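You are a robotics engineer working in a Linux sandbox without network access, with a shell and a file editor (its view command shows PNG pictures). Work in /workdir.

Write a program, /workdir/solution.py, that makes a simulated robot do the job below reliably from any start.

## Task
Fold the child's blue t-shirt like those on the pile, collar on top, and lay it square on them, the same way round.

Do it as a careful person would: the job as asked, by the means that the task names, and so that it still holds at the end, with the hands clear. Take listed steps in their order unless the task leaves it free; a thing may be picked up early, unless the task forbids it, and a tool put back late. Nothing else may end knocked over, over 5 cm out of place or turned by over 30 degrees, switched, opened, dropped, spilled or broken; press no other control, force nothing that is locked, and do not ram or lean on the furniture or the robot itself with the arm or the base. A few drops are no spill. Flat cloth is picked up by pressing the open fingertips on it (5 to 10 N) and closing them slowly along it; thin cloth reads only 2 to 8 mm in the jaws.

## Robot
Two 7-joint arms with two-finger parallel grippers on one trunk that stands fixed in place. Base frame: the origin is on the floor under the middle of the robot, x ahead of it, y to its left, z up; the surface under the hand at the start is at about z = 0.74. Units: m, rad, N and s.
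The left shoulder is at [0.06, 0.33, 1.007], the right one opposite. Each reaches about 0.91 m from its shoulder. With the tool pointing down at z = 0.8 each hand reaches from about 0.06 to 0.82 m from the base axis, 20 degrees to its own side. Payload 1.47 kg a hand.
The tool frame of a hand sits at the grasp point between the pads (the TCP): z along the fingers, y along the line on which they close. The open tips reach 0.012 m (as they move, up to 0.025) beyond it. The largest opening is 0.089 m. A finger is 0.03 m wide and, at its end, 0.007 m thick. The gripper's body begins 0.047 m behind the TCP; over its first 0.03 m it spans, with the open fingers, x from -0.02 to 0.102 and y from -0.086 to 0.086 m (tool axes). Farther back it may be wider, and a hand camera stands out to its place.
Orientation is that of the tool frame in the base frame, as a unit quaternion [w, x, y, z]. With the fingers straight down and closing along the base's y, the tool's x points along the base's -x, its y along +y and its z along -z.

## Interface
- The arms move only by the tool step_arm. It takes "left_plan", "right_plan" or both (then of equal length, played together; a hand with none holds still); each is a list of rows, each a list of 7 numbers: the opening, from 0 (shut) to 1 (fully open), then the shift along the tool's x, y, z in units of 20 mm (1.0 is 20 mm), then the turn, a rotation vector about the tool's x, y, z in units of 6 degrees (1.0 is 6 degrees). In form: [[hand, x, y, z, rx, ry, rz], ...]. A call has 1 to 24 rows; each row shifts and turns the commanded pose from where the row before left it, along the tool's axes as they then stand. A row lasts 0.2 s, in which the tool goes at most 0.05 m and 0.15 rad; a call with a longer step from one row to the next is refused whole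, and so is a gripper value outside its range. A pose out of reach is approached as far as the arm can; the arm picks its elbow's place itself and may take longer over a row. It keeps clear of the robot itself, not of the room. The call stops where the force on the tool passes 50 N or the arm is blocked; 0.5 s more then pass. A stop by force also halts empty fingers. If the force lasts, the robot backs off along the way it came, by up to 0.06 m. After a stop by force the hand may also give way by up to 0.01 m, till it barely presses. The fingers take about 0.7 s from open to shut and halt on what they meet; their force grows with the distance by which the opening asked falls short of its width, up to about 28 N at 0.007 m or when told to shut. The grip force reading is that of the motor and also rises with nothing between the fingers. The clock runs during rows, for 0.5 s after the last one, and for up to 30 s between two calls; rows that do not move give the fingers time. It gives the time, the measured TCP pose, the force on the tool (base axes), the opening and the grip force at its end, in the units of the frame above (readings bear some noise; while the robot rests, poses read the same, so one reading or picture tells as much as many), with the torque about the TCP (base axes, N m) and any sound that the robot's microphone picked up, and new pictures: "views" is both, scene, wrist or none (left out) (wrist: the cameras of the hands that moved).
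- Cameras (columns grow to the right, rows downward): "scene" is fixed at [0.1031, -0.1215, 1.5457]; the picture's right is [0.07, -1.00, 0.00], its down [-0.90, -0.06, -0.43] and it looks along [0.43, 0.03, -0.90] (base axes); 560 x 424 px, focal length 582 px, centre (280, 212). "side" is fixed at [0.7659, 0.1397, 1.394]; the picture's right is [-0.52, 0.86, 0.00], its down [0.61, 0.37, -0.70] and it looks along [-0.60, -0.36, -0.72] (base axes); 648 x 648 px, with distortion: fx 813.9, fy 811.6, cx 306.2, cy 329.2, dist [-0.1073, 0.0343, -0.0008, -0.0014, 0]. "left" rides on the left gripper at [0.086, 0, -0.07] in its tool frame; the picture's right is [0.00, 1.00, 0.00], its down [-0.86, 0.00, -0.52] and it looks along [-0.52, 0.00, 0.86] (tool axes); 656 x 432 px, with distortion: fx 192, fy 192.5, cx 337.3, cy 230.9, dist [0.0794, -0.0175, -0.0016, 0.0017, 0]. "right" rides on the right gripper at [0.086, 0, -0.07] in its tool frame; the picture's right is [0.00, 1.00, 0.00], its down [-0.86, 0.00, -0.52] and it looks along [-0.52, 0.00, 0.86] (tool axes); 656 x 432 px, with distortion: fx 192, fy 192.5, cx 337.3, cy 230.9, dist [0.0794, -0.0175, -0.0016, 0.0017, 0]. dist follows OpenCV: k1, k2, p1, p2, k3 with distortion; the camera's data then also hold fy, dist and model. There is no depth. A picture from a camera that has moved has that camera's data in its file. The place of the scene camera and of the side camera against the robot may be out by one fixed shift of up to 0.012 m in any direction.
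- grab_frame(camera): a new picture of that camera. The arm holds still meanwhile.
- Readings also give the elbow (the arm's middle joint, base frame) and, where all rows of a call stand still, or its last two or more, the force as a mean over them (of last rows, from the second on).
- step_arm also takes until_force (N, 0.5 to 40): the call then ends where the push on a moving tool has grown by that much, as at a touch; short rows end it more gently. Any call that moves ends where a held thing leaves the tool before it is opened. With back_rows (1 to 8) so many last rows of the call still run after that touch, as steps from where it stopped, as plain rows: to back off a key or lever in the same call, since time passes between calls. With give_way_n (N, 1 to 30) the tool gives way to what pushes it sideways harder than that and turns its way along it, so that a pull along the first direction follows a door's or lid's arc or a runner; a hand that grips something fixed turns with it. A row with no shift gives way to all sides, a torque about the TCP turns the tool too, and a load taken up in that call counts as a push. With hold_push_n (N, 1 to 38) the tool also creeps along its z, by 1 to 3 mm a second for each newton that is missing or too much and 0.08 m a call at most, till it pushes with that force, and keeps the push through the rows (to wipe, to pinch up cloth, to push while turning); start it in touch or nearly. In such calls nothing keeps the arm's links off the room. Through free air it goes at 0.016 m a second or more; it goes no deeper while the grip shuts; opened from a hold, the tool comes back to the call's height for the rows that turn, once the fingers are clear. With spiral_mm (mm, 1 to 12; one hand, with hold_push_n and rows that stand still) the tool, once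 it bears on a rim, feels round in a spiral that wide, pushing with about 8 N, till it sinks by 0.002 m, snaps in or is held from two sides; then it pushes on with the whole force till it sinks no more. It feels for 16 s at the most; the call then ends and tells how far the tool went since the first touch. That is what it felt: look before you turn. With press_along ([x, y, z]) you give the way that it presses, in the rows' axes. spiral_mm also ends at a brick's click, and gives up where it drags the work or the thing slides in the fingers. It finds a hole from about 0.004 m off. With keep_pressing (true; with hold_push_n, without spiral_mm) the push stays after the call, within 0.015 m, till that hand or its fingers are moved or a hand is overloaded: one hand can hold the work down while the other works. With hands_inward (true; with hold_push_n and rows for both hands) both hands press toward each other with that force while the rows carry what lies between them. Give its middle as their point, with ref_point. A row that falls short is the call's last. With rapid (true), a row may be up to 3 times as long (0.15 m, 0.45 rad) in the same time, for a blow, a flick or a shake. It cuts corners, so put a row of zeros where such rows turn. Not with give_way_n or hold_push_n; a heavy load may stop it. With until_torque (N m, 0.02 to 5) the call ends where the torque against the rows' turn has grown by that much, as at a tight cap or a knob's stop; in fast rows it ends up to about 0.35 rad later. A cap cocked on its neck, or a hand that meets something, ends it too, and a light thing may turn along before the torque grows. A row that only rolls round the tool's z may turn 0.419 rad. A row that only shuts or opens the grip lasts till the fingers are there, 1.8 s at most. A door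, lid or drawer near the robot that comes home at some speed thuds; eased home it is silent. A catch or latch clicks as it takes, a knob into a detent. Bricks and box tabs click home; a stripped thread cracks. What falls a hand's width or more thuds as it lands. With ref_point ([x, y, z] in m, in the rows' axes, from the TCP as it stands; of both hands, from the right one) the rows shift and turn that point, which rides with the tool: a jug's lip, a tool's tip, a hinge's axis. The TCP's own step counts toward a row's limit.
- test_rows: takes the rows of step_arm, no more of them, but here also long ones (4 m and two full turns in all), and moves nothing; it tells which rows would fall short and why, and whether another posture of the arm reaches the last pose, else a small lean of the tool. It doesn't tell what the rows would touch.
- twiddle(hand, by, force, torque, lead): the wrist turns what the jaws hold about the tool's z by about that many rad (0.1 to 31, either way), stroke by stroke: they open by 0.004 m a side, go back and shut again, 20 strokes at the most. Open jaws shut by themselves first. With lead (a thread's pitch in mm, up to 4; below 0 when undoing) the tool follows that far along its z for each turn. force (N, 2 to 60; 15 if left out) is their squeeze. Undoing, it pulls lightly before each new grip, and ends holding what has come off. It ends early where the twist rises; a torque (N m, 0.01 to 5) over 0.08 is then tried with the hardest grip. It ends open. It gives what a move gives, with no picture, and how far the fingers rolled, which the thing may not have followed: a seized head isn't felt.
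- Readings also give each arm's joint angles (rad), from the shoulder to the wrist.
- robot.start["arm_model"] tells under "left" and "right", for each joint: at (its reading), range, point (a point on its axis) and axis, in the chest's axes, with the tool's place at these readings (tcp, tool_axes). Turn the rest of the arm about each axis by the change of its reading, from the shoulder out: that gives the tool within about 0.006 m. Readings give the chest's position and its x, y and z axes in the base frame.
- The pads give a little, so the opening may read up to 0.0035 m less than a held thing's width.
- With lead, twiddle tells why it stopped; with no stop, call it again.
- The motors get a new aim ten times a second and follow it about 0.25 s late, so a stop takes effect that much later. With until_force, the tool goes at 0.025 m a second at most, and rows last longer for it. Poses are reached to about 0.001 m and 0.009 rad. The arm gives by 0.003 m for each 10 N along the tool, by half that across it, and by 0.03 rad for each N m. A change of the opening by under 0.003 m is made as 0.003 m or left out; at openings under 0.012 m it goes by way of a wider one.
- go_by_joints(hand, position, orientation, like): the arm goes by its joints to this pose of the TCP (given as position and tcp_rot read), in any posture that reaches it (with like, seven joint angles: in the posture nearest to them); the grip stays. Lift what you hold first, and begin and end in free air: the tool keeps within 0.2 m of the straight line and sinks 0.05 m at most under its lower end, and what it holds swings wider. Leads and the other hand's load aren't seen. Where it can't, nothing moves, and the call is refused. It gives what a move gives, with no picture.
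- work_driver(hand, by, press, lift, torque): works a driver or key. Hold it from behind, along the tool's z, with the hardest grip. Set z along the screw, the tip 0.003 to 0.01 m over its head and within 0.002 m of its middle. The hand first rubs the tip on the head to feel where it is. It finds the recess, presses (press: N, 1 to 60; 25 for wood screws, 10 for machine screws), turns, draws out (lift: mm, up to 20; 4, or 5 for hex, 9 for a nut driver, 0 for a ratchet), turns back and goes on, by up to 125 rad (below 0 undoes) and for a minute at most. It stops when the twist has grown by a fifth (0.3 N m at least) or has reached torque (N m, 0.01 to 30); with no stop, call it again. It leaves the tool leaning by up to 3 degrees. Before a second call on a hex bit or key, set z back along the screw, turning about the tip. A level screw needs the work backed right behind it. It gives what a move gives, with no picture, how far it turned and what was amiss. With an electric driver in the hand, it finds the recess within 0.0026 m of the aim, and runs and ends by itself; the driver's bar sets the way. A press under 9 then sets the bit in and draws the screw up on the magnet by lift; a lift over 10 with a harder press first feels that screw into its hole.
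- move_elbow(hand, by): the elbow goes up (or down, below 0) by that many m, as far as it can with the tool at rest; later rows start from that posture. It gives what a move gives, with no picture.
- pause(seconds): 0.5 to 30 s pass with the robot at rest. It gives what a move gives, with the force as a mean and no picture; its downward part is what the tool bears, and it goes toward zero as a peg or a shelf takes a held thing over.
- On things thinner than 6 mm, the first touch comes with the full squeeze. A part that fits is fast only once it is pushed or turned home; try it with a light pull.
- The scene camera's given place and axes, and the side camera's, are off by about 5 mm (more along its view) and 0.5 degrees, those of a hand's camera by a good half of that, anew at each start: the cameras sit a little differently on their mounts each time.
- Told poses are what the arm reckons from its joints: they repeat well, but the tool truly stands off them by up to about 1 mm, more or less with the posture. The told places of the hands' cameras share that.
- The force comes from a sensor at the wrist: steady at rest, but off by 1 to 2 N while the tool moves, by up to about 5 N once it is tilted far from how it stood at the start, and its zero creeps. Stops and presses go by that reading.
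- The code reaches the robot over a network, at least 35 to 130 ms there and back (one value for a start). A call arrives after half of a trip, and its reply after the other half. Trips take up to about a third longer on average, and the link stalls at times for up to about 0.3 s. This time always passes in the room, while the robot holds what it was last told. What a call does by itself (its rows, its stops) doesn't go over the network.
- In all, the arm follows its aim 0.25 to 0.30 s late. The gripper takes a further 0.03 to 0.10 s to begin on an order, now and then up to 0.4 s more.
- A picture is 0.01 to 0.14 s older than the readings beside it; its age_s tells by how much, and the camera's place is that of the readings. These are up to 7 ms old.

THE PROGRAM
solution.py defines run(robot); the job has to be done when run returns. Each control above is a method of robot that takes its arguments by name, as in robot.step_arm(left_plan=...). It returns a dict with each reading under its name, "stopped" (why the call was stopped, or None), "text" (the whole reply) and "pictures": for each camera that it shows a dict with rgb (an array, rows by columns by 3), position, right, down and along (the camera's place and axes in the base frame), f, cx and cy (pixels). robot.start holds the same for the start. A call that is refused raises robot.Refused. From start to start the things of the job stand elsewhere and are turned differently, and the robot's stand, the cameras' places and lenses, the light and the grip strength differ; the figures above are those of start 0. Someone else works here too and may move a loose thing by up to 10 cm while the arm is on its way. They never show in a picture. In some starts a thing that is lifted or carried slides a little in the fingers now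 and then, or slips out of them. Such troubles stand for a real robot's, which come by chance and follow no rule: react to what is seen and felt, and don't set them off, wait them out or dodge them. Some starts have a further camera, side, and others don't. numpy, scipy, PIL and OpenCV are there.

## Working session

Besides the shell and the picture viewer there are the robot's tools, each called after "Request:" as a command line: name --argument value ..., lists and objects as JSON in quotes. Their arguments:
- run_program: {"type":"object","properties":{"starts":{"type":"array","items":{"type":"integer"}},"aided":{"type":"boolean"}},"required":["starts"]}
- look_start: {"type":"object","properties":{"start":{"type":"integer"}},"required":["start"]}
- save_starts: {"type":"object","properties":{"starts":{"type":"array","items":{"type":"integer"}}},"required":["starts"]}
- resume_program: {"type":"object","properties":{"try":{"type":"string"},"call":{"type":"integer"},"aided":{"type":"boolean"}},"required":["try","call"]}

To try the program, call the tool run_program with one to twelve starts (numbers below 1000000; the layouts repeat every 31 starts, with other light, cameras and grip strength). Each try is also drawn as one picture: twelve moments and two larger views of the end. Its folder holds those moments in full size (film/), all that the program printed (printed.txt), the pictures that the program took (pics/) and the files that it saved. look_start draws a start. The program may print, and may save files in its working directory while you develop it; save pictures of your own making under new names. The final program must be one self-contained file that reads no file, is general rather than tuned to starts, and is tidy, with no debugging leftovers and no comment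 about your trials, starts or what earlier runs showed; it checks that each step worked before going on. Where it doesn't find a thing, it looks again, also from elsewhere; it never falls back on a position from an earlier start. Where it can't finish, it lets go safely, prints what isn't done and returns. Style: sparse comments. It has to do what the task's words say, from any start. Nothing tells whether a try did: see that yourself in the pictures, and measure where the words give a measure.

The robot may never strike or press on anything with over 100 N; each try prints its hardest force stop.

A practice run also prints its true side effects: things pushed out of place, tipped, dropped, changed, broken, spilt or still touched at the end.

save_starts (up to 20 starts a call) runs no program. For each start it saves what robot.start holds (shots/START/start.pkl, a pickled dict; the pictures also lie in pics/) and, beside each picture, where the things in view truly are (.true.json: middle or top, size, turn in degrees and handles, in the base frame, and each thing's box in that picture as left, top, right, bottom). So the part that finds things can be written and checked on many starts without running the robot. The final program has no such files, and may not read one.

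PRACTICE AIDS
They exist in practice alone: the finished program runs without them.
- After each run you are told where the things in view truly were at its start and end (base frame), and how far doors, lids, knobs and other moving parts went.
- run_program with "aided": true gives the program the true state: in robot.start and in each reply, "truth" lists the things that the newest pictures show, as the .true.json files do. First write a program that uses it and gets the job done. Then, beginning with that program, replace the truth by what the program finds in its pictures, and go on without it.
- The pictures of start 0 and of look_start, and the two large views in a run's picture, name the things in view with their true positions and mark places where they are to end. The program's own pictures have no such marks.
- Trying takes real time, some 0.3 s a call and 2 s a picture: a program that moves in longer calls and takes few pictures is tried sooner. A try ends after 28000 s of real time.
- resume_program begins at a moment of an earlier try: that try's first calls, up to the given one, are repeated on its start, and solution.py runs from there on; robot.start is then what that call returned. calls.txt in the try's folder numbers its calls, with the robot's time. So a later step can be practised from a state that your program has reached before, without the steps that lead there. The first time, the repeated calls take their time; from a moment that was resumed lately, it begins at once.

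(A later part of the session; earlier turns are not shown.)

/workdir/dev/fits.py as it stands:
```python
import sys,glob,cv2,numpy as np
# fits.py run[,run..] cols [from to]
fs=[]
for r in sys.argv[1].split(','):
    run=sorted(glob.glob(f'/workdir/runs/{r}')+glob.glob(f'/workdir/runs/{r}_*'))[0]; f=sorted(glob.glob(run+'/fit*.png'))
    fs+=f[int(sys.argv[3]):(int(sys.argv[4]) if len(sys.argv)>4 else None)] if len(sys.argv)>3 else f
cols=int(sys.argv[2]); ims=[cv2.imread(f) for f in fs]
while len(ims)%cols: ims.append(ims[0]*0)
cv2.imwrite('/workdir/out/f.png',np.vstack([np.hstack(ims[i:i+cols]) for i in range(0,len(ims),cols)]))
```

```bash
cd /workdir; cat dev/core.py; cat dev/overlay.py; cat mk.sh; ls runs | tail -30
```

```text
"""Fold the t-shirt like those on the pile and lay it on them.

The shirt lies face down. Both sides are folded in, then the collar is brought down to the hem.
The packet is turned on the table, slid behind the pile and drawn onto it by its fold.
"""
from contextlib import suppress
from dataclasses import dataclass, replace

import cv2
import numpy as np
from scipy.spatial import cKDTree
from scipy.spatial.transform import Rotation

SIDE = {'left': 1, 'right': -1}
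TABLE = 0.74
JAW = 0.0888            # largest opening
TIP = 0.025             # shut fingertips beyond the TCP
CAMERA = np.array([0.086, 0, -0.07])
WRIST, WRIST_OFFSET = 0.272, 0.076
REACH = (0.175, 0.622)  # shoulder to wrist, with the elbow neither shut nor straight
DOWN = np.diag([-1.0, 1.0, -1.0])
DEG = np.pi / 180
ONE_LAYER, TWO_LAYERS = 0.0008, 0.0017  # least openings of shut jaws with cloth in them

# Half of the shirt's pattern: u from the hem to the collar, v from the centre line.
NECKLINE = [(0.432, 0.066), (0.44, 0.053), (0.429, 0.028), (0.426, 0)]
OPEN_SIDE = [(0, 0), (0, 0.165), (0.261, 0.167), (0.246, 0.205), (0.335, 0.263), (0.391, 0.165)] + NECKLINE
FOLDED_SIDE = [(0, 0), (0, 0.093), (0.421, 0.093)] + NECKLINE
PACKET_SIDE = [(-0.11, 0), (-0.11, 0.088), (0.088, 0.09), (0.11, 0.05), (0.101, 0.028), (0.098, 0)]

CELL = 0.002
ORIGIN = np.array([0.13, -0.80])
GRID = np.stack(np.meshgrid(np.arange(450), np.arange(720), indexing='ij'), -1) * CELL + ORIGIN


class Trouble(Exception):
    pass


def unit(angle):
    return np.array([np.cos(angle), np.sin(angle)])


def across(v):
    return np.array([-v[1], v[0]])


def wrap(angle):
    return (angle + np.pi) % (2 * np.pi) - np.pi


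def pattern(left, right):
    return np.vstack([np.array(left, float), np.array(right, float)[-2:0:-1] * [1, -1]])


OPEN, HALF, STRIP = pattern(OPEN_SIDE, OPEN_SIDE), pattern(OPEN_SIDE, FOLDED_SIDE), pattern(FOLDED_SIDE, FOLDED_SIDE)
PACKET = pattern(PACKET_SIDE, PACKET_SIDE)


@dataclass
class Shape:
    """An outline placed on the table."""
    outline: np.ndarray
    origin: np.ndarray
    angle: float
    scale: np.ndarray
    height: float

    @property
    def u(self):
        return unit(self.angle)

    @property
    def v(self):
        return across(self.u)

    @property
    def size(self):
        return np.ptp(self.outline, axis=0) * self.scale

    @property
    def middle(self):
        return self.place((self.outline.min(0) + self.outline.max(0)) / 2)

    def place(self, points):
        return self.origin + (np.asarray(points) * self.scale) @ np.array([self.u, self.v])

    def local(self, points):
        return (points - self.origin) @ np.array([self.u, self.v]).T

    def border(self):
        """Points along the outline and their outward normals."""
        corners = self.place(self.outline)
        points, normals = [], []
        for a, b in zip(corners, np.roll(corners, -1, 0)):
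            n = max(1, int(np.linalg.norm(b - a) / CELL))
            points.append(a + np.outer((np.arange(n) + 0.5) / n, b - a))
            normals.append(np.tile(across(b - a) / np.linalg.norm(b - a), (n, 1)))
        return np.vstack(points), np.vstack(normals)

    def depth(self):
        """How far inside the outline each cell of the grid lies (below 0: outside)."""
        corners = np.int32(np.round((self.place(self.outline) - ORIGIN) / CELL))[:, ::-1]
        inside = cv2.fillPoly(np.zeros(GRID.shape[:2], np.uint8), [corners], 1)
        return CELL * (cv2.distanceTransform(inside, cv2.DIST_L2, 3) - cv2.distanceTransform(1 - inside, cv2.DIST_L2, 3))


# ---------------------------------------------------------------- arms

def pose(xy, z, yaw, lean=(0, 0), opening=JAW):
    """Fingertip place, yaw, the way the wrist leans off the vertical (rad), opening."""
    return np.array([xy[0], xy[1], z, yaw, lean[0], lean[1], opening], float)


def shifted(p, xy=(0, 0), z=0.0, opening=None):
    return pose(p[:2] + xy, p[2] + z, p[3], p[4:6], p[6] if opening is None else opening)


def tool_axes(p):
    return (Rotation.from_rotvec([-p[5], p[4], 0]) * Rotation.from_rotvec([0, 0, p[3]])).as_matrix() @ DOWN


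def dip(p):
    """How far the lowest corner of the fingertips is below their middle."""
    return np.abs(tool_axes(p)[2, :2]) @ (0.012, p[6] / 2 + 0.005)


def overhead(xy, z, yaw):
    """The pose that has the hand's camera at this place, with a free view down."""
    p = pose(xy, z, yaw, 13 * DEG * unit(yaw))
    p[:3] += tool_axes(p) @ ([0, 0, TIP] - CAMERA)
    return p


class Arms:
    def __init__(self, robot):
        self.robot, self.reading = robot, robot.start
        chest, axes = np.array(robot.start['chest position']), np.array(robot.start['chest axes'])
        model = robot.start.get('arm_model')
        self.shoulder = {h: chest + np.array(model[h]['point'][0] if model else [0.06, 0.33 * SIDE[h], 0]) @ axes for h in SIDE}
        self.opening = {h: self.width(h) for h in SIDE}

    def width(self, hand):
        return self.reading[hand + '_grip_width']

    def tool(self, hand):
        w, x, y, z = self.reading[hand + '_tcp_rot']
        return np.array(self.reading[hand + '_position']), Rotation.from_quat([x, y, z, w]).as_matrix()

    def pose(self, hand):
        tcp, axes = self.tool(hand)
        tip = tcp + TIP * axes[:, 2]
        lean = -axes[:2, 2] / np.sinc(np.arccos(np.clip(-axes[2, 2], -1, 1)) / np.pi)
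        upright = Rotation.from_rotvec([lean[1], -lean[0], 0]).as_matrix() @ axes @ DOWN
        out = tip - self.shoulder[hand]
        # The last joint tells which full turn the wrist is in.
        rough = SIDE[hand] * (self.reading[hand + '_joint angles'][6] + np.pi) + np.arctan2(out[1], out[0])
        yaw = rough + wrap(np.arctan2(upright[1, 0], upright[0, 0]) - rough)
        return pose(tip, tip[2], yaw, lean, self.opening[hand])

    def stretch(self, hand, p):
        axis = tool_axes(p)[:, 2]
        d = p[:3] - WRIST * axis - self.shoulder[hand]
        return np.hypot(d @ axis, np.linalg.norm(np.cross(d, axis)) - WRIST_OFFSET)

    def within_reach(self, hand, p, level=False):
        """The pose, leaned as little as the reach asks; level keeps both fingertips equally high."""
        way = unit(p[3]) if level else p[:2] - self.shoulder[hand][:2]
        for extra in sorted(range(-30, 51), key=abs):
            q = p.copy()
            q[4:6] += extra * DEG * way / np.linalg.norm(way)
            if REACH[0] <= self.stretch(hand, q) <= REACH[1]:
                q[2] += max(0, dip(q) - dip(p))
                return q
        raise Trouble(f'the {hand} hand cannot reach {np.round(p[:3], 2)}')

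    def rows(self, hand, path):
        tcp, axes = self.tool(hand)
        rows = []
        for p in path:
            new_axes = tool_axes(p)
            new_tcp = p[:3] - TIP * new_axes[:, 2]
            turn = Rotation.from_matrix(axes.T @ new_axes).as_rotvec()
            rows.append(np.r_[np.clip(p[6] / JAW, 0, 1), axes.T @ (new_tcp - tcp) / 0.02, turn / (6 * DEG)].tolist())
            tcp, axes = new_tcp, new_axes
        return rows

    def play(self, plans, **options):
        try:
            self.reading = self.robot.step_arm(**{h + '_plan': rows for h, rows in plans.items()}, **options)
        except self.robot.Refused as why:
            raise Trouble(f'the move was refused ({why})') from None
        self.opening.update({h: rows[-1][0] * JAW for h, rows in plans.items()})
        if self.reading['stopped']:
            raise Trouble(f"the move was stopped ({self.reading['stopped']})")

    def move(self, ways, step=0.04, level=False, **options):
        """Take each hand through its pose or list of poses, all hands in step."""
        ways = {h: [self.pose(h)] + [self.within_reach(h, p, level) for p in np.atleast_2d(w)] for h, w in ways.items()}
        paths = {h: [] for h in ways}
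        for leg in zip(*(np.diff(w, axis=0) for w in ways.values()), *(w[:-1] for w in ways.values())):
            changes, starts = leg[:len(ways)], leg[len(ways):]
            n = max(1, *(int(np.ceil(max(np.linalg.norm(d[:3]) / step, np.linalg.norm(d[3:6]) / 0.125))) for d in changes))
            for h, p, d in zip(ways, starts, changes):
                paths[h] += [p + d * k / n for k in range(1, n + 1)]
        plans = {h: self.rows(h, path) for h, path in paths.items()}
        for i in range(0, len(next(iter(plans.values()))), 24):
            self.play({h: rows[i:i + 24] for h, rows in plans.items()}, **options)
        for h, w in ways.items():
            miss = self.pose(h) - w[-1]
            if np.linalg.norm(miss[:2 if options else 3]) > 0.015 or np.linalg.norm(miss[3:6]) > 0.15:
                raise Trouble(f'the {h} hand fell short of its aim')

    def elbows_out(self):
        for hand in SIDE:
            like = np.array(self.reading[hand + '_joint angles'])
            if abs(like[2] - 0.45) > 0.3:
                like[[0, 2]] = like[0] + like[2] - 0.45, 0.45
                with suppress(self.robot.Refused):
                    self.reading = self.robot.go_by_joints(hand=hand, position=list(self.reading[hand + '_position']),
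                                                           orientation=list(self.reading[hand + '_tcp_rot']), like=like.tolist())

    def press(self, hands, force):
        for _ in range(5):
            self.play({h: [[self.opening[h] / JAW] + [0] * 6] * 4 for h in hands}, hold_push_n=force)
            if all(self.reading[h + '_force'][2] > 0.6 * force for h in hands):
                return
        raise Trouble('the fingers found nothing to press on')

    def rise(self, z):
        """Lift both hands to that height at least. The robot may stop once as cloth comes off the open fingers."""
        for tries_left in 2, 1, 0:
            low = {h: shifted(p, z=z - p[2]) for h in SIDE if (p := self.pose(h))[2] < z - 0.02}
            try:
                return self.move(low) if low else None
            except Trouble:
                if not tries_left:
                    raise

    def spheres(self):
        """Balls that cover both hands, to tell what they hide from a camera."""
        for hand in SIDE:
            tcp, axes = self.tool(hand)
            y = self.width(hand) / 2
            balls = [(x, s * (y + dy), z, r) for s in (1, -1) for x in (-0.009, 0.009)
                     for dy, z, r in ((0.003, 0.016, 0.012), (0.005, 0.004, 0.013), (0.008, -0.01, 0.016),
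                                      (0.014, -0.025, 0.021), (0.018, -0.042, 0.026))]
            balls += [(0, s, -0.075, 0.042) for s in (-0.04, -0.02, 0, 0.02, 0.04)]
            balls += [(0, 0, z, 0.062) for z in (-0.12, -0.16, -0.2, -0.25)] + [(0.09, 0, -0.075, 0.04)]
            for *centre, radius in balls:
                yield tcp + axes @ centre, radius

    def picture(self, hand):
        return dict(self.robot.grab_frame(camera=hand)['pictures'][hand], hidden=list(self.spheres()))


# ---------------------------------------------------------------- seeing

def top_view(pic, height):
    """The picture laid on the grid at that height, and how well it shows each cell (0: not at all)."""
    rays = (np.dstack([GRID, np.full(GRID.shape[:2], height)]) - pic['position']).astype(np.float32)
    rays /= np.linalg.norm(rays, axis=2, keepdims=True)
    depth = np.maximum(rays @ np.float32(pic['along']), 0.05)
    x, y = rays @ np.float32(pic['right']) / depth, rays @ np.float32(pic['down']) / depth
    k1, k2, p1, p2, k3 = pic.get('dist', [0] * 5)
    r2 = x * x + y * y
    radial = 1 + r2 * (k1 + r2 * (k2 + r2 * k3))
    col = pic['f'] * (x * radial + 2 * p1 * x * y + p2 * (r2 + 2 * x * x)) + pic['cx']
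    row = pic.get('fy', pic['f']) * (y * radial + p1 * (r2 + 2 * y * y) + 2 * p2 * x * y) + pic['cy']
    rows, cols = pic['rgb'].shape[:2]
    seen = (r2 < 3.2) & (col > 2) & (col < cols - 3) & (row > 2) & (row < rows - 3) & (rays[..., 2] < -0.4)
    for centre, radius in pic['hidden']:
        d = np.float32(centre - pic['position'])
        if d @ d > radius ** 2:
            seen &= rays @ d < np.sqrt(d @ d - radius ** 2)
    rgb = cv2.remap(np.float32(pic['rgb']), np.float32(col), np.float32(row), cv2.INTER_LINEAR)
    return rgb, seen * rays[..., 2] ** 8


class View:
    """Where the pictures show blue cloth, taken to lie at one height."""

    def __init__(self, pictures, height):
        total, weight = 0, 0
        for pic in pictures:
            rgb, w = top_view(pic, height)
            rgb = cv2.GaussianBlur(rgb, (0, 0), 0.7)
            blue = (rgb[..., 2] - rgb[..., 0]) / (rgb[..., 2] + rgb[..., 0] + 20)
            cloth = blue[(blue > 0.13) & (w > 0)]
            total = total + w * (blue - (np.median(cloth) - 0.14 if cloth.size > 200 else 0.13))
            weight = weight + w
        self.seen = weight > 0
        blobs = cv2.morphologyEx(np.uint8(total > 0), cv2.MORPH_OPEN, np.ones((3, 3)))
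        contours = [c for c in cv2.findContours(blobs, cv2.RETR_EXTERNAL, cv2.CHAIN_APPROX_NONE)[0] if len(c) > 40]
        self.cloth = cv2.drawContours(np.zeros_like(blobs), contours, -1, 1, -1) > 0
        rim = cv2.morphologyEx(np.uint8(self.cloth), cv2.MORPH_GRADIENT, cv2.getStructuringElement(cv2.MORPH_CROSS, (3, 3)))
        self.edge = GRID[(rim & cv2.erode(np.uint8(self.seen), np.ones((5, 5)))) > 0]

    def search(self, shape, radius, turn):
        """The shape's best rough place within that distance and angle of where it is."""
        coarse, half = 3 * CELL, int(np.abs(shape.outline - shape.outline.mean(0)).max() * 1.5 / (3 * CELL)) + 5
        image = np.pad(np.where(self.cloth, 1, -1 * self.seen).astype(np.float32)[::3, ::3], half)
        places = GRID[::3, ::3]
        too_far = np.linalg.norm(places - shape.middle, axis=2) > radius
        best, best_score = shape, -np.inf
        for angle in shape.angle + np.arange(-turn, turn + 1e-6, 5 * DEG):
            turned = replace(shape, angle=angle)
            corners = np.int32(np.round((turned.place(shape.outline) - turned.middle) / coarse))[:, ::-1] + half
            inside = cv2.fillPoly(np.zeros((2 * half + 1,) * 2, np.float32), [corners], 1)
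            score = cv2.matchTemplate(image, 2 * inside - cv2.dilate(inside, np.ones((9, 9))), cv2.TM_CCORR)
            score[too_far] = -np.inf
            if score.max() > best_score:
                best_score = score.max()
                best = replace(turned, origin=turned.origin - turned.middle + places.reshape(-1, 2)[score.argmax()])
        return best

    def fit(self, shape, free=5, near=None, radius=0.11):
        """Draw the shape onto the cloth's edge: by shifting (free=2), also turning (3), also scaling (5)."""
        edge = self.edge if near is None else self.edge[np.linalg.norm(self.edge - near, axis=1) < radius]
        for slack in (0.015, 0.015, 0.01, 0.01, 0.006, 0.006, 0.004, 0.004, 0.004) if len(edge) else ():
            points, normals = shape.border()
            distance, i = cKDTree(points).query(edge)
            p, n = points[i], normals[i]
            arm = p - shape.origin
            slopes = np.c_[n, n[:, 1] * arm[:, 0] - n[:, 0] * arm[:, 1],
                           (n @ shape.u) * (arm @ shape.u), (n @ shape.v) * (arm @ shape.v)][:, :free]
            weighted = slopes.T * (distance < 3 * slack) / (1 + (distance / slack) ** 2)
            damping = np.diag([2, 2, 0.05, 0.05, 0.05][:free])
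            d = np.r_[np.linalg.solve(weighted @ slopes + damping, weighted @ np.sum((edge - p) * n, axis=1)), [0] * 3]
            shape = replace(shape, origin=shape.origin + d[:2], angle=shape.angle + d[2], scale=shape.scale * (1 + d[3:5]))
        return shape

    def misfit(self, shape, margin, near=None, radius=0.11):
        """The share of a band along the outline, that margin away from it, which shows the wrong thing."""
        depth = shape.depth()
        band = self.seen & (np.abs(depth) > margin) & (np.abs(depth) < margin + 0.012)
        if near is not None:
            band &= np.linalg.norm(GRID - near, axis=2) < radius
        if band.sum() < (150 if near is not None else 6 * len(shape.border()[0])):
            return 1.0
        return np.mean(self.cloth[band] != (depth[band] > 0))

    def matches(self, shape, near=None):
        return self.misfit(shape, 0.01, near) < 0.05

    def find(self, shape, radius, turn, free=5):
        found = self.fit(self.search(shape, radius, turn), free)
        return found if self.matches(found) and np.abs(found.scale - 1).max() < 0.2 else None


def pile_height(pictures, pile):
    """The height at which two pictures of the pile's top agree best."""
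    inner = np.all(np.abs(pile.local(GRID)) < 0.4 * pile.size, axis=2)

    def agreement(height):
        (a, seen_a), (b, seen_b) = (top_view(p, height) for p in pictures)
        both = inner & (seen_a * seen_b > 0)
        return np.corrcoef(a[both, 0], b[both, 0])[0, 1] if both.sum() > 100 else -1

    rough = max(TABLE + np.arange(0.01, 0.11, 0.012), key=agreement)
    return max(rough + np.arange(-0.006, 0.007, 0.003), key=agreement)


# ======== development overlay ========
import pickle as _pk, traceback as _tb
_LOG = open('log.txt', 'w', buffering=1)
_S = {'n': 0, 'truth': [], 'k': 0, 'job': None}


def _log(*a):
    print('%6.1f' % _S['job'].arms.reading['t'] if _S['job'] else '', *a, file=_LOG)


def _f(sh):
    return '(%.3f %.3f) %.1f size %.3f %.3f h %.3f' % (*sh.origin, sh.angle / DEG, *sh.size, sh.height)


def _truth():
    for t in _S['truth']:
        if 'neck' in t:
            _log('     T', 'own', [c[:2] for c in t['own_corners']], 'cor', [c[:2] for c in t['corners']], 'top', t['top_z'], 'neck', t['neck'])
        elif 'folded' in t['name'] and t['centre'][2] > 0.76 and _S.get('P') != t['centre']:
            _S['P'] = t['centre']
            _log('     P', t['centre'], t['yaw'] + 90)


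def _picture(self, hand):
    r = self.robot.grab_frame(camera=hand)
    _S['truth'] = r.get('truth', [])
    _S['n'] += 1
    pic = dict(r['pictures'][hand], hidden=list(self.spheres()), n=_S['n'])
    _pk.dump({k: v for k, v in pic.items() if k != 'rgb'}, open('h%03d.pkl' % _S['n'], 'wb'))
    _S['last'] = pic
    return pic


Arms.picture = _picture
_view_init, _matches = View.__init__, View.matches


def _vi(self, pictures, height):
    _view_init(self, pictures, height)
    self.pictures, self.h = pictures, height
    _S['view'] = self


def _m(self, shape, near=None):
    ok = _matches(self, shape, near)
    _S['k'] += 1
    mis = [round(float(self.misfit(shape, m, near)), 3) for m in (0, 0.005, 0.01)]
    if not ok and mis[2] > 0.3 and near is None and shape.size[0] > 0.3:
        return ok
    _log('   fit', _S['k'], 'pics', [p['n'] for p in self.pictures], _f(shape), 'mis', mis, '' if ok else 'NO MATCH')
    tot = W = 0
    for p in self.pictures:
        rgb, w = top_view(p, self.h)
        tot, W = tot + rgb * w[..., None], W + w
    im = np.uint8(255 * np.clip(tot / np.maximum(W, 1e-9)[..., None] / 255, 0, 1) ** 0.8)[..., ::-1].copy()
    half = 0.3 if shape.size[0] > 0.3 and near is None else 0.15
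    k = 0.3 / half
    im = cv2.resize(im, None, fx=k, fy=k, interpolation=cv2.INTER_CUBIC)
    px = lambda p: np.int32(np.round(((np.asarray(p) - ORIGIN) / CELL + 0.5) * k - 0.5))[..., ::-1]
    cv2.polylines(im, [px(shape.place(shape.outline))], True, (0, 0, 255), 1)
    c = px(shape.middle if near is None else near)
    im = cv2.getRectSubPix(im, (300, 300), (float(c[0]) + .5, float(c[1]) + .5))[::-1, ::-1].copy()
    cv2.putText(im, str(_S['k']), (3, 14), 0, 0.5, (0, 255, 0) if ok else (0, 0, 255), 2)
    cv2.imwrite('fit%03d.png' % _S['k'], im)
    return ok


View.__init__, View.matches = _vi, _m


def _wrap(cls, name, after=None):
    f = getattr(cls, name)

    def g(self, *a, **k):
        if cls is Job:
            _S['job'] = self
            if not after: _log('>', name, *[x for x in a if isinstance(x, str)])
        try:
            out = f(self, *a, **k)
        except Trouble as e:
            _log('!!', name, e)
            _log([l for l in _S['job'].arms.reading['text'].split('\n') if 'reach' in l or 'joint ang' in l or 'stop' in l])
            raise
        if after:
            after(self, out, *a)
        return out
    setattr(cls, name, g)


for _n in ('fold_side', 'fold_across', 'set_behind_pile', 'draw_onto_pile', 'slide', 'let_go'):
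    _wrap(Job, _n)
_wrap(Job, 'find_shirt', lambda s, o, *a: (_log('  shirt', _f(s.shirt)), _truth()))
_wrap(Job, 'find_folded', lambda s, o, sh, *a: (_log('  pile' if sh is s.pile else '  packet', _f(o)), _truth()))
_wrap(Job, 'find_pile', lambda s, *a: (_log('  pile', _f(s.pile)), _truth()))
_play = Arms.play


def _p(self, plans, **o):
    _S['calls'] = _S.get('calls', 0) + 1
    try:
        _play(self, plans, **o)
    finally:
        r = self.reading
        if o or r['stopped'] or min(self.opening[h] for h in plans) < 0.001:
            _log('      call', _S['calls'] + _S['n'], *['%s tip %s F %s w %.4f j3 %.1f' % (h[0], self.pose(h)[:3].round(3).tolist(), r[h + '_force'], self.width(h), r[h + '_joint angles'][2]) for h in plans], r['stopped'] or '')


Arms.play = _p
_eo = Arms.elbows_out


def _e(self):
    a = [np.round(self.reading[h + '_joint angles'], 1).tolist() for h in SIDE]
    _eo(self)
    _log('   elbows', a, [np.round(self.reading[h + '_joint angles'], 1).tolist() for h in SIDE])


Arms.elbows_out = _e
_oh = Job.overhang


def _o(self):
    out = _oh(self)
    _truth()
    View([_S['last']], 0.795).matches(replace(self.pile, height=0.795))
    _log('   overhang %.3f %.3f' % out)
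    return out


Job.overhang = _o
_cip = Job.check_in_place


def _c(self, hand, shape):
    try:
        _cip(self, hand, shape)
    except Trouble:
        _log('   CIP FAILED')
        if not globals().get('LENIENT'): raise
    finally:
        v = _S['view']
        _log('   inplace pic', _S['n'], _f(shape), [round(float(v.misfit(replace(shape, origin=shape.origin + d), 0.02, shape.middle + d, 0.3)), 2) for d in np.array([(0, 0), (0.04, 0), (-0.04, 0), (0, 0.04), (0, -0.04)])])


Job.check_in_place = _c
_st = Job.steering


def _s2(self, packet):
    out = _st(self, packet)
    _truth()
    n = [t['neck'] for t in _S['truth'] if 'neck' in t]
    _log('   steer %.1f pic %d before %.0f' % (out / DEG, _S['n'], 1000 * self.pile.local(packet.place((0.098, 0)))[1]), 'true neck', n and np.round(1000 * self.pile.local(np.array(n[0][:2]))).tolist())
    return out


Job.steering = _s2
_run = run


def run(robot):
    try:
        (globals().get('trial') or _run)(robot)
    except Exception:
        print(_tb.format_exc()[-250:]); _log(_tb.format_exc())
    _truth()
cd /workdir; cat dev/core.py dev/job.py > dev/full.py; cat dev/full.py dev/overlay.py $1 > solution.py
052_start109
052_start110
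052_start111
053_start110
054_start110
055_start110
056_start100
056_start101
056_start108
056_start111
056_start62
056_start68
056_start77
056_start78
056_start79
056_start80
056_start81
056_start82
057_start100
057_start108
057_start68
057_start84
057_start85
057_start86
057_start88
057_start89
057_start90
057_start91
057_start92
057_start93
```

```bash
cd /workdir; ls runs/057_start84 runs/057_start84/pics | head -120; cat runs/057_start84/log.txt | cut -c1-260; cat dev/e16.py; cat dev/sum.sh
```

```text
runs/057_start84:
calls.txt
film
film.png
fit001.png
fit002.png
fit003.png
fit004.png
fit005.png
fit006.png
fit007.png
fit008.png
fit009.png
fit010.png
fit011.png
fit012.png
fit013.png
fit014.png
fit015.png
fit016.png
fit017.png
fit018.png
fit019.png
fit020.png
fit021.png
fit022.png
fit023.png
fit024.png
fit025.png
fit026.png
fit027.png
fit028.png
h001.pkl
h002.pkl
h003.pkl
h004.pkl
h005.pkl
h006.pkl
h007.pkl
h008.pkl
h009.pkl
h010.pkl
h011.pkl
h012.pkl
h013.pkl
h014.pkl
h015.pkl
h016.pkl
h017.pkl
h018.pkl
h019.pkl
h020.pkl
h021.pkl
h022.pkl
h023.pkl
h024.pkl
h025.pkl
h026.pkl
h027.pkl
h028.pkl
h029.pkl
h030.pkl
h031.pkl
h032.pkl
h033.pkl
h034.pkl
h035.pkl
h036.pkl
h037.pkl
h038.pkl
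h039.pkl
log.txt
pics
printed.txt
solution.py

runs/057_start84/pics:
000_left.json
000_left.png
000_right.json
000_right.png
000_scene.json
000_scene.png
000_side.json
000_side.png
004_left.json
004_left.png
005_right.json
005_right.png
007_right.json
007_right.png
009_right.json
009_right.png
012_right.json
012_right.png
015_left.json
015_left.png
016_right.json
016_right.png
021_left.json
021_left.png
022_right.json
022_right.png
026_left.json
026_left.png
027_right.json
027_right.png
037_left.json
037_left.png
038_right.json
038_right.png
042_left.json
042_left.png
043_right.json
043_right.png
047_left.json
047_left.png
048_right.json
048_right.png
057_left.json
  11.6    fit 1 pics [5] (0.468 -0.383) 30.7 size 0.218 0.180 h 0.771 mis [0.065, 0.004, 0.0] 
  11.6   pile (0.468 -0.383) 30.7 size 0.218 0.180 h 0.771
  11.6      T own [[0.299, -0.1], [0.263, 0.231], [0.598, 0.354], [0.653, -0.148]] cor [[0.263, 0.231], [0.299, -0.1], [0.653, -0.148], [0.598, 0.354]] top 0.748 neck [0.713, 0.113, 0.742]
  11.6      P [0.463, -0.385, 0.771] 30.0
  16.7    fit 2 pics [6, 7] (0.283 0.096) 6.4 size 0.446 0.266 h 0.742 mis [0.292, 0.249, 0.236] NO MATCH
  16.7    fit 3 pics [6, 7] (0.287 0.058) 6.2 size 0.447 0.368 h 0.742 mis [0.198, 0.149, 0.144] NO MATCH
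  16.7    fit 4 pics [6, 7] (0.286 0.066) 6.4 size 0.447 0.518 h 0.742 mis [0.052, 0.0, 0.0] 
  16.7   shirt (0.290 0.066) 6.4 size 0.440 0.526 h 0.742
  16.7      T own [[0.299, -0.1], [0.263, 0.231], [0.598, 0.354], [0.653, -0.148]] cor [[0.263, 0.231], [0.299, -0.1], [0.653, -0.148], [0.598, 0.354]] top 0.748 neck [0.713, 0.113, 0.742]
  16.7 > fold_side right
  20.8    elbows [[0.6, -0.4, -0.2, 2.1, -0.2, 1.2, 0.5], [0.9, -0.4, -0.5, 2.1, -0.3, 1.2, 0.6]] [[0.1, -0.4, 0.3, 2.1, 0.0, 1.2, 0.3], [0.1, -0.4, 0.2, 2.1, 0.0, 1.2, 0.3]]
  24.6    fit 5 pics [8] (0.283 0.064) 6.4 size 0.440 0.526 h 0.742 mis [0.065, 0.0, 0.0] 
  24.6    fit 6 pics [9] (0.291 0.067) 6.4 size 0.440 0.526 h 0.742 mis [0.059, 0.001, 0.0] 
  27.7       call 18 l tip [0.318, -0.089, 0.742] F [0.0, 0.1, 0.2] w 0.0356 j3 0.6 r tip [0.657, -0.138, 0.742] F [-1.5, -0.5, 4.0] w 0.0396 j3 0.2 
  29.1       call 19 l tip [0.318, -0.091, 0.741] F [-0.5, -0.7, 6.0] w 0.0360 j3 0.6 r tip [0.657, -0.138, 0.741] F [-3.2, -2.1, 6.9] w 0.0400 j3 0.2 
  29.1    fit 7 pics [10] (0.283 0.064) 6.4 size 0.440 0.526 h 0.742 mis [0.018, 0.0, 0.0] 
  29.1    fit 8 pics [11] (0.291 0.067) 6.4 size 0.440 0.526 h 0.742 mis [0.075, 0.004, 0.0] 
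  32.1       call 22 l tip [0.317, -0.075, 0.741] F [-0.6, -1.3, 6.6] w 0.0036 j3 0.6 r tip [0.653, -0.121, 0.741] F [0.5, -1.7, 5.4] w 0.0024 j3 0.2 
  33.1       call 23 l tip [0.315, -0.068, 0.762] F [0.1, -0.1, -0.3] w 0.0036 j3 0.6 r tip [0.65, -0.106, 0.795] F [0.0, -0.2, -0.5] w 0.0024 j3 0.2 
  36.5       call 24 l tip [0.306, 0.011, 0.751] F [-0.2, -1.2, 0.8] w 0.0036 j3 0.7 r tip [0.627, 0.127, 0.753] F [-0.2, 0.0, 0.4] w 0.0024 j3 0.1 
  44.1    fit 9 pics [12, 13] (0.284 0.079) 6.9 size 0.446 0.210 h 0.742 mis [0.239, 0.191, 0.175] NO MATCH
  44.1    fit 10 pics [12, 13] (0.286 0.064) 6.9 size 0.446 0.346 h 0.742 mis [0.047, 0.0, 0.0] 
  44.1   shirt (0.289 0.062) 6.9 size 0.440 0.356 h 0.742
  44.1      T own [[0.287, 0.032], [0.261, 0.227], [0.596, 0.353], [0.614, 0.149]] cor [[0.261, 0.227], [0.291, -0.027], [0.713, 0.023], [0.596, 0.353]] top 0.76 neck [0.711, 0.111, 0.742]
  44.1 > fold_side left
  46.7    elbows [[0.0, -0.4, 0.2, 2.1, 0.0, 1.2, 0.2], [0.4, -0.3, 0.1, 2.0, -0.1, 1.2, 0.5]] [[0.0, -0.4, 0.2, 2.1, 0.0, 1.2, 0.2], [0.0, -0.3, 0.4, 2.0, 0.0, 1.2, 0.4]]
  50.3    fit 11 pics [14] (0.290 0.062) 6.9 size 0.440 0.356 h 0.742 mis [0.034, 0.0, 0.0] 
  50.3    fit 12 pics [15] (0.284 0.063) 6.9 size 0.440 0.356 h 0.742 mis [0.059, 0.0, 0.0] 
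  53.5       call 34 l tip [0.6, 0.344, 0.742] F [0.3, -0.4, 1.4] w 0.0396 j3 0.0 r tip [0.284, 0.221, 0.742] F [-0.2, -0.6, 3.2] w 0.0360 j3 0.6 
  54.9       call 35 l tip [0.6, 0.345, 0.741] F [-0.9, 0.9, 6.2] w 0.0400 j3 0.0 r tip [0.283, 0.221, 0.741] F [0.3, 0.3, 5.4] w 0.0360 j3 0.6 
  54.9    fit 13 pics [16] (0.290 0.062) 6.9 size 0.440 0.356 h 0.742 mis [0.06, 0.001, 0.001] 
  54.9    fit 14 pics [17] (0.284 0.063) 6.9 size 0.440 0.356 h 0.742 mis [0.039, 0.0, 0.0] 
  57.9       call 38 l tip [0.599, 0.327, 0.741] F [-0.3, 1.2, 5.4] w 0.0028 j3 0.0 r tip [0.285, 0.207, 0.742] F [-0.3, 1.6, 5.2] w 0.0048 j3 0.6 
  59.0       call 39 l tip [0.601, 0.311, 0.795] F [-0.2, -0.2, -0.1] w 0.0028 j3 0.0 r tip [0.286, 0.2, 0.762] F [0.2, -0.2, 0.2] w 0.0048 j3 0.6 
  61.8       call 40 l tip [0.629, 0.081, 0.751] F [-0.2, 0.3, 0.1] w 0.0028 j3 0.0 r tip [0.296, 0.122, 0.752] F [0.1, 0.3, 0.6] w 0.0048 j3 0.7 
  67.8    fit 15 pics [18, 19] (0.281 0.063) 6.9 size 0.448 0.181 h 0.742 mis [0.053, 0.001, 0.0] 
  67.8   shirt (0.285 0.064) 6.9 size 0.440 0.186 h 0.742
  67.8      T own [[0.286, 0.031], [0.279, 0.095], [0.629, 0.058], [0.611, 0.149]] cor [[0.268, 0.156], [0.291, -0.027], [0.712, 0.024], [0.691, 0.203]] top 0.764 neck [0.708, 0.113, 0.742]
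  67.8 > fold_across
  69.5    elbows [[0.3, -0.4, -0.0, 2.1, -0.1, 1.2, 0.3], [-0.1, -0.3, 0.5, 2.0, 0.1, 1.2, 0.4]] [[-0.1, -0.4, 0.3, 2.1, 0.1, 1.2, 0.1], [-0.1, -0.3, 0.5, 2.0, 0.1, 1.2, 0.4]]
  69.5 > slide
  73.5    inplace pic 21 (0.285 0.064) 6.9 size 0.440 0.186 h 0.742 [0.0, 0.15, 0.15, 0.35, 0.37]
  77.1       call 50 l tip [0.603, 0.101, 0.732] F [-1.8, 0.3, 6.6] w 0.0888 j3 0.4 r tip [0.365, 0.074, 0.73] F [-0.7, -1.1, 5.4] w 0.0892 j3 0.7 
  78.8       call 51 l tip [0.546, 0.001, 0.731] F [-0.3, 1.2, 6.1] w 0.0900 j3 0.4 r tip [0.307, 0.003, 0.729] F [1.9, 1.9, 7.2] w 0.0896 j3 0.8 
  80.1       call 52 l tip [0.545, -0.0, 0.822] F [0.1, -0.1, -0.2] w 0.0888 j3 0.4 r tip [0.306, 0.001, 0.82] F [0.0, -0.1, 0.3] w 0.0888 j3 1.1 stopped in row 3 (left hand): the held thing left the tool; the commanded pose is now the measured one
  84.6    fit 16 pics [22, 23] (0.230 0.002) 0.3 size 0.440 0.179 h 0.742 mis [0.071, 0.002, 0.0] 
  84.6   shirt (0.230 0.002) 0.3 size 0.440 0.186 h 0.742
  84.6      T own [[0.222, -0.033], [0.223, 0.036], [0.567, -0.046], [0.562, 0.049]] cor [[0.224, 0.091], [0.229, -0.09], [0.646, -0.087], [0.647, 0.091]] top 0.762 neck [0.652, 0.001, 0.742]
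  84.6    elbows [[-0.0, -0.4, 0.3, 2.1, 0.1, 1.2, 0.3], [0.1, -0.4, 0.2, 2.1, -0.0, 1.2, 0.3]] [[-0.0, -0.4, 0.3, 2.1, 0.1, 1.2, 0.3], [0.1, -0.4, 0.2, 2.1, -0.0, 1.2, 0.3]]
  90.9    fit 17 pics [24] (0.227 0.001) 0.3 size 0.440 0.186 h 0.742 mis [0.05, 0.0, 0.0] 
  90.9    fit 18 pics [25] (0.227 0.001) 0.3 size 0.440 0.186 h 0.742 mis [0.054, 0.0, 0.0] 
  94.0       call 62 l tip [0.641, 0.073, 0.742] F [-0.2, 0.9, 4.9] w 0.0464 j3 0.3 r tip [0.641, -0.066, 0.742] F [-0.4, -0.4, 3.8] w 0.0460 j3 0.2 
  94.0    fit 19 pics [26] (0.227 0.001) 0.3 size 0.440 0.186 h 0.742 mis [0.066, 0.005, 0.0] 
  94.0    fit 20 pics [27] (0.227 0.001) 0.3 size 0.440 0.186 h 0.742 mis [0.06, 0.003, 0.0] 
  97.0       call 65 l tip [0.621, 0.072, 0.745] F [1.5, -0.6, 5.1] w 0.0064 j3 0.3 r tip [0.621, -0.066, 0.744] F [1.8, 0.3, 5.3] w 0.0060 j3 0.2 
  98.8       call 66 l tip [0.689, 0.075, 0.755] F [-0.6, -1.4, 0.3] w 0.0048 j3 0.3 r tip [0.689, -0.069, 0.755] F [-0.2, 1.3, 0.3] w 0.0040 j3 0.2 
 101.5       call 67 l tip [0.5, 0.074, 0.946] F [0.0, -1.1, -0.1] w 0.0048 j3 0.4 r tip [0.501, -0.069, 0.946] F [0.1, 1.3, 0.2] w 0.0040 j3 0.2 
 101.5    fit 21 pics [28, 29] (0.296 0.007) -0.7 size 0.440 0.195 h 0.742 mis [0.077, 0.002, 0.0] 
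 104.8       call 70 l tip [0.306, 0.078, 0.758] F [0.2, -0.6, 2.0] w 0.0048 j3 0.7 r tip [0.304, -0.065, 0.756] F [0.8, 0.5, 3.2] w 0.0040 j3 0.5 
 117.3    fit 22 pics [30] (0.468 -0.383) 30.8 size 0.218 0.180 h 0.771 mis [0.083, 0.008, 0.0] 
 117.3   pile (0.468 -0.383) 30.8 size 0.218 0.180 h 0.771
 117.3      T own [[0.293, -0.029], [0.299, 0.047], [0.366, 0.11], [0.364, -0.075]] cor [[0.271, -0.077], [0.477, -0.092], [0.483, 0.092], [0.282, 0.095]] top 0.777 neck [0.268, 0.002, 0.742]
 121.2    fit 23 pics [31] (0.379 0.006) 178.4 size 0.224 0.187 h 0.755 mis [0.081, 0.014, 0.004] 
 121.2   packet (0.379 0.006) 178.4 size 0.224 0.187 h 0.755
 121.2      T own [[0.293, -0.029], [0.299, 0.047], [0.366, 0.11], [0.364, -0.075]] cor [[0.271, -0.077], [0.477, -0.092], [0.483, 0.092], [0.282, 0.095]] top 0.777 neck [0.268, 0.002, 0.742]
 121.2 > set_behind_pile
 121.2 > slide
 129.3    inplace pic 32 (0.379 0.006) 178.4 size 0.224 0.187 h 0.755 [0.0, 0.26, 0.24, 0.29, 0.3]
 132.3       call 82 r tip [0.405, 0.005, 0.743] F [-0.2, 0.1, 2.3] w 0.0888 j3 -0.8 
 133.7       call 83 r tip [0.405, 0.005, 0.74] F [-0.7, -0.5, 4.8] w 0.0888 j3 -0.8 
 139.1       call 84 r tip [0.496, -0.079, 0.738] F [-2.5, 0.2, 8.0] w 0.0900 j3 -1.0 
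 142.3       call 85 r tip [0.681, -0.258, 0.738] F [-0.1, 0.6, 6.2] w 0.0900 j3 -0.9 
 146.7    fit 24 pics [33] (0.468 -0.383) 30.7 size 0.218 0.180 h 0.771 mis [0.102, 0.01, 0.001] 
 146.7   pile (0.468 -0.383) 30.7 size 0.218 0.180 h 0.771
 146.7      T own [[0.755, -0.164], [0.794, -0.232], [0.771, -0.323], [0.671, -0.166]] cor [[0.568, -0.22], [0.661, -0.372], [0.831, -0.268], [0.744, -0.115]] top 0.776 neck [0.794, -0.181, 0.742]
 149.3    fit 25 pics [34] (0.712 -0.238) 31.9 size 0.221 0.185 h 0.755 mis [0.085, 0.012, 0.006] 
 149.3   packet (0.712 -0.238) 31.9 size 0.221 0.185 h 0.755
 149.3      T own [[0.755, -0.164], [0.794, -0.232], [0.771, -0.323], [0.671, -0.166]] cor [[0.568, -0.22], [0.661, -0.372], [0.831, -0.268], [0.744, -0.115]] top 0.776 neck [0.794, -0.181, 0.742]
 149.3 > set_behind_pile
 152.4    fit 26 pics [35] (0.710 -0.241) 31.9 size 0.221 0.185 h 0.755 mis [0.067, 0.0, 0.0] 
 152.4    inplace pic 36 (0.468 -0.383) 30.7 size 0.218 0.180 h 0.771 [0.0, 0.19, 0.34, 0.27, 0.41]
 152.4 > draw_onto_pile
 155.5       call 95 r tip [0.628, -0.291, 0.743] F [-5.1, 1.1, 11.5] w 0.0468 j3 -1.1 
 155.5    fit 27 pics [37] (0.710 -0.241) 31.9 size 0.221 0.185 h 0.755 mis [0.091, 0.002, 0.0] 
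 158.2       call 97 r tip [0.648, -0.281, 0.742] F [-2.9, -0.7, 9.1] w 0.0080 j3 -1.1 
 160.8       call 98 r tip [0.534, -0.342, 0.855] F [-0.8, 0.0, -0.5] w 0.0072 j3 -1.7 
 160.8      T own [[0.616, -0.248], [0.652, -0.316], [0.619, -0.404], [0.536, -0.258]] cor [[0.458, -0.302], [0.536, -0.427], [0.688, -0.355], [0.607, -0.198]] top 0.877 neck [0.656, -0.267, 0.742]
 160.8    steer -1.8 pic 38 before 0 true neck [221.0, 3.0]
 163.6       call 100 r tip [0.407, -0.42, 0.799] F [-0.8, 0.1, 0.0] w 0.0072 j3 -2.0 
 168.1      T own [[0.531, -0.305], [0.565, -0.37], [0.538, -0.466], [0.445, -0.308]] cor [[0.334, -0.361], [0.416, -0.506], [0.596, -0.411], [0.502, -0.255]] top 0.82 neck [0.561, -0.327, 0.782]
 168.1    fit 28 pics [39] (0.468 -0.383) 30.7 size 0.218 0.180 h 0.795 mis [0.31, 0.14, 0.042] 
 168.1    overhang 0.010 0.023
 168.1      T own [[0.531, -0.305], [0.565, -0.37], [0.538, -0.466], [0.445, -0.308]] cor [[0.334, -0.361], [0.416, -0.506], [0.596, -0.411], [0.502, -0.255]] top 0.82 neck [0.561, -0.327, 0.782]
from load import *
# strip pictures, enlarged, for the given runs
ims=[]
for d in sum([sorted(glob.glob(f'/workdir/runs/{r}*')) for r in sys.argv[1:]],[]):
    F=fits(d); L=open(d+'/log.txt').read().split('\n'); i=[i for i,l in enumerate(L) if '> fold_across' in l][0]
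    k=int(re.search(r'fit (\d+)',[l for l in L[:i] if ' fit ' in l][-1]).group(1)); f=[x for x in F if x[1]==k][0]
    u=S.unit(f[5]*S.DEG); v=S.across(u); c=np.array(f[3:5])+0.22*u
    g=np.mgrid[0:480,0:260]; G=c+((240-g[0])[...,None]*u+(130-g[1])[...,None]*v)*0.001
    old=S.GRID; S.GRID=G; P=[pic(d,n) for n in f[2]]; tot=W=0
    for p in P: rgb,w=S.top_view(p,0.745); tot,W=tot+rgb*w[...,None],W+w
    S.GRID=old; rgb=tot/np.maximum(W,1e-9)[...,None]
    m=np.median(rgb[100:300,80:180].reshape(-1,3),axis=0); im=np.uint8(np.clip((rgb-m)*2.5+m*125/m.mean(),0,255))[...,::-1].copy()
    for x in (130-94,130+94): cv2.line(im,(x,0),(x,480),(0,0,255),1)
    cv2.putText(im,d.split('/')[-1].replace('start',''),(3,16),0,0.6,(0,0,255),2); ims.append(im)
montage(ims,6,'m.png')
cd /workdir; python dev/meas.py $1; for d in runs/$1_*; do echo ${d#runs/} $(grep -h -E 'steer|overhang|!!' $d/log.txt | cut -c8-| tr -s ' ' | sed 's/pic [0-9]* //') $(grep ' call ' $d/log.txt | tail -3 | sed -E 's/.* w 0.0([0-9]+).*/\1/' | tr '\n' '>') maxmis $(grep -B1 -E '  (shirt|packet|pile) \(' $d/log.txt | grep -o 'mis .*\]' | sed -E 's/.*, (.*)\]/\1/' | sort -n | tail -1); cat $d/printed.txt; done; cd dev && python g3.py $1
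```

```bash
cd /workdir; cat runs/057_start84/calls.txt | cut -c1-100 | sed -n 55,85p; ls runs/057_start84/pics | tr '\n' ' '; cd dev; python fits.py 057_start84 4 15 26; cat load.py
```

```text
55 78.8 s step_arm
56 80.1 s step_arm
57 81.1 s step_arm
58 84.6 s step_arm
59 84.7 s grab_frame
60 84.7 s grab_frame
61 88.3 s step_arm
62 90.9 s step_arm
63 91.0 s grab_frame
64 91.3 s grab_frame
65 92.5 s step_arm
66 94.0 s step_arm
67 94.0 s grab_frame
68 94.3 s grab_frame
69 97.0 s step_arm
70 98.8 s step_arm
71 101.5 s step_arm
72 101.5 s grab_frame
73 101.6 s grab_frame
74 104.8 s step_arm
75 107.6 s step_arm
76 108.8 s step_arm
77 114.0 s step_arm
78 117.3 s step_arm
79 117.4 s grab_frame
80 121.2 s step_arm
81 121.3 s grab_frame
82 127.7 s step_arm
83 129.3 s step_arm
84 129.3 s grab_frame
85 130.9 s step_arm
000_left.json 000_left.png 000_right.json 000_right.png 000_scene.json 000_scene.png 000_side.json 000_side.png 004_left.json 004_left.png 005_right.json 005_right.png 007_right.json 007_right.png 009_right.json 009_right.png 012_right.json 012_right.png 015_left.json 015_left.png 016_right.json 016_right.png 021_left.json 021_left.png 022_right.json 022_right.png 026_left.json 026_left.png 027_right.json 027_right.png 037_left.json 037_left.png 038_right.json 038_right.png 042_left.json 042_left.png 043_right.json 043_right.png 047_left.json 047_left.png 048_right.json 048_right.png 057_left.json 057_left.png 058_right.json 058_right.png 062_left.json 062_left.png 063_right.json 063_right.png 072_left.json 072_left.png 073_right.json 073_right.png 077_left.json 077_left.png 078_right.json 078_right.png 082_left.json 082_left.png 083_right.json 083_right.png 088_left.json 088_left.png 089_right.json 089_right.png 097_right.json 097_right.png 100_right.json 100_right.png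 104_right.json 104_right.png 114_right.json 114_right.png 116_right.json 116_right.png 118_right.json 118_right.png 119_right.json 119_right.png 123_right.json 123_right.png 126_right.json 126_right.png 131_right.json 131_right.png import sys,glob,pickle,cv2,re,numpy as np,importlib.util,os
spec=importlib.util.spec_from_file_location('sol','/workdir/dev/full.py'); S=importlib.util.module_from_spec(spec); sys.modules['sol']=S; spec.loader.exec_module(S)
def pic(d,n,last=False):
    p=pickle.load(open(f'{d}/h{n:03d}.pkl','rb'))
    fs=sorted(glob.glob(d+'/pics/*.png'))[::-1 if last else 1]
    import json
    for f in fs:
        j=f[:-4]+'.json'
        if os.path.exists(j):
            c=json.load(open(j))
            if np.allclose(c.get('position',[9,9,9]),p['position'],atol=2e-4):
                p['rgb']=cv2.imread(f)[...,::-1].copy(); return p
    raise KeyError(n)
def render(pics,h,c,shapes=(),half=0.15,view=None):
    tot=W=0
    for p in pics:
        rgb,w=S.top_view(p,h); tot,W=tot+rgb*w[...,None],W+w
    im=np.uint8(255*np.clip(tot/np.maximum(W,1e-9)[...,None]/255,0,1)**0.8)[...,::-1].copy(); k=0.3/half
    im=cv2.resize(im,None,fx=k,fy=k,interpolation=cv2.INTER_CUBIC)
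    px=lambda p:np.int32(np.round(((np.asarray(p)-S.ORIGIN)/S.CELL+0.5)*k-0.5))[...,::-1]
    for sh,col in zip(shapes,((0,0,255),(0,255,0),(255,255,0))): cv2.polylines(im,[px(sh.place(sh.outline))],True,col,1)
    c=px(c); return cv2.getRectSubPix(im,(300,300),(float(c[0])+.5,float(c[1])+.5))[::-1,::-1].copy()
def fits(d):
    out=[]; step=''
    for l in open(d+'/log.txt'):
        m=re.search(r'> (\w+)',l)
        if m and m.group(1)!='slide': step=m.group(1)
        m=re.search(r'fit (\d+) pics (\[.*?\]) \((\S+) (\S+)\) (\S+) size (\S+) (\S+) h (\S+)',l)
        if m: out.append((step,int(m.group(1)),eval(m.group(2)),*map(float,m.groups()[2:])))
    return out
def montage(ims,cols,name):
    ims=list(ims)
    while len(ims)%cols: ims.append(ims[0]*0)
    cv2.imwrite('/workdir/out/'+name,np.vstack([np.hstack(ims[i:i+cols]) for i in range(0,len(ims),cols)]))
```

```bash
cd /workdir; python - <<'E'
import cv2,numpy as np
d='runs/057_start84/pics/'
fs=['062_left','063_right','082_left','083_right','088_left','089_right','100_right','131_right']
ims=[cv2.imread(d+f+'.png') for f in fs]
ims=[np.uint8(255*(i/255.)**0.8) for i in ims]
cv2.imwrite('out/a.png',np.vstack([np.hstack(ims[i:i+2]) for i in range(0,8,2)]))
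E
```

```text
(no output)
```

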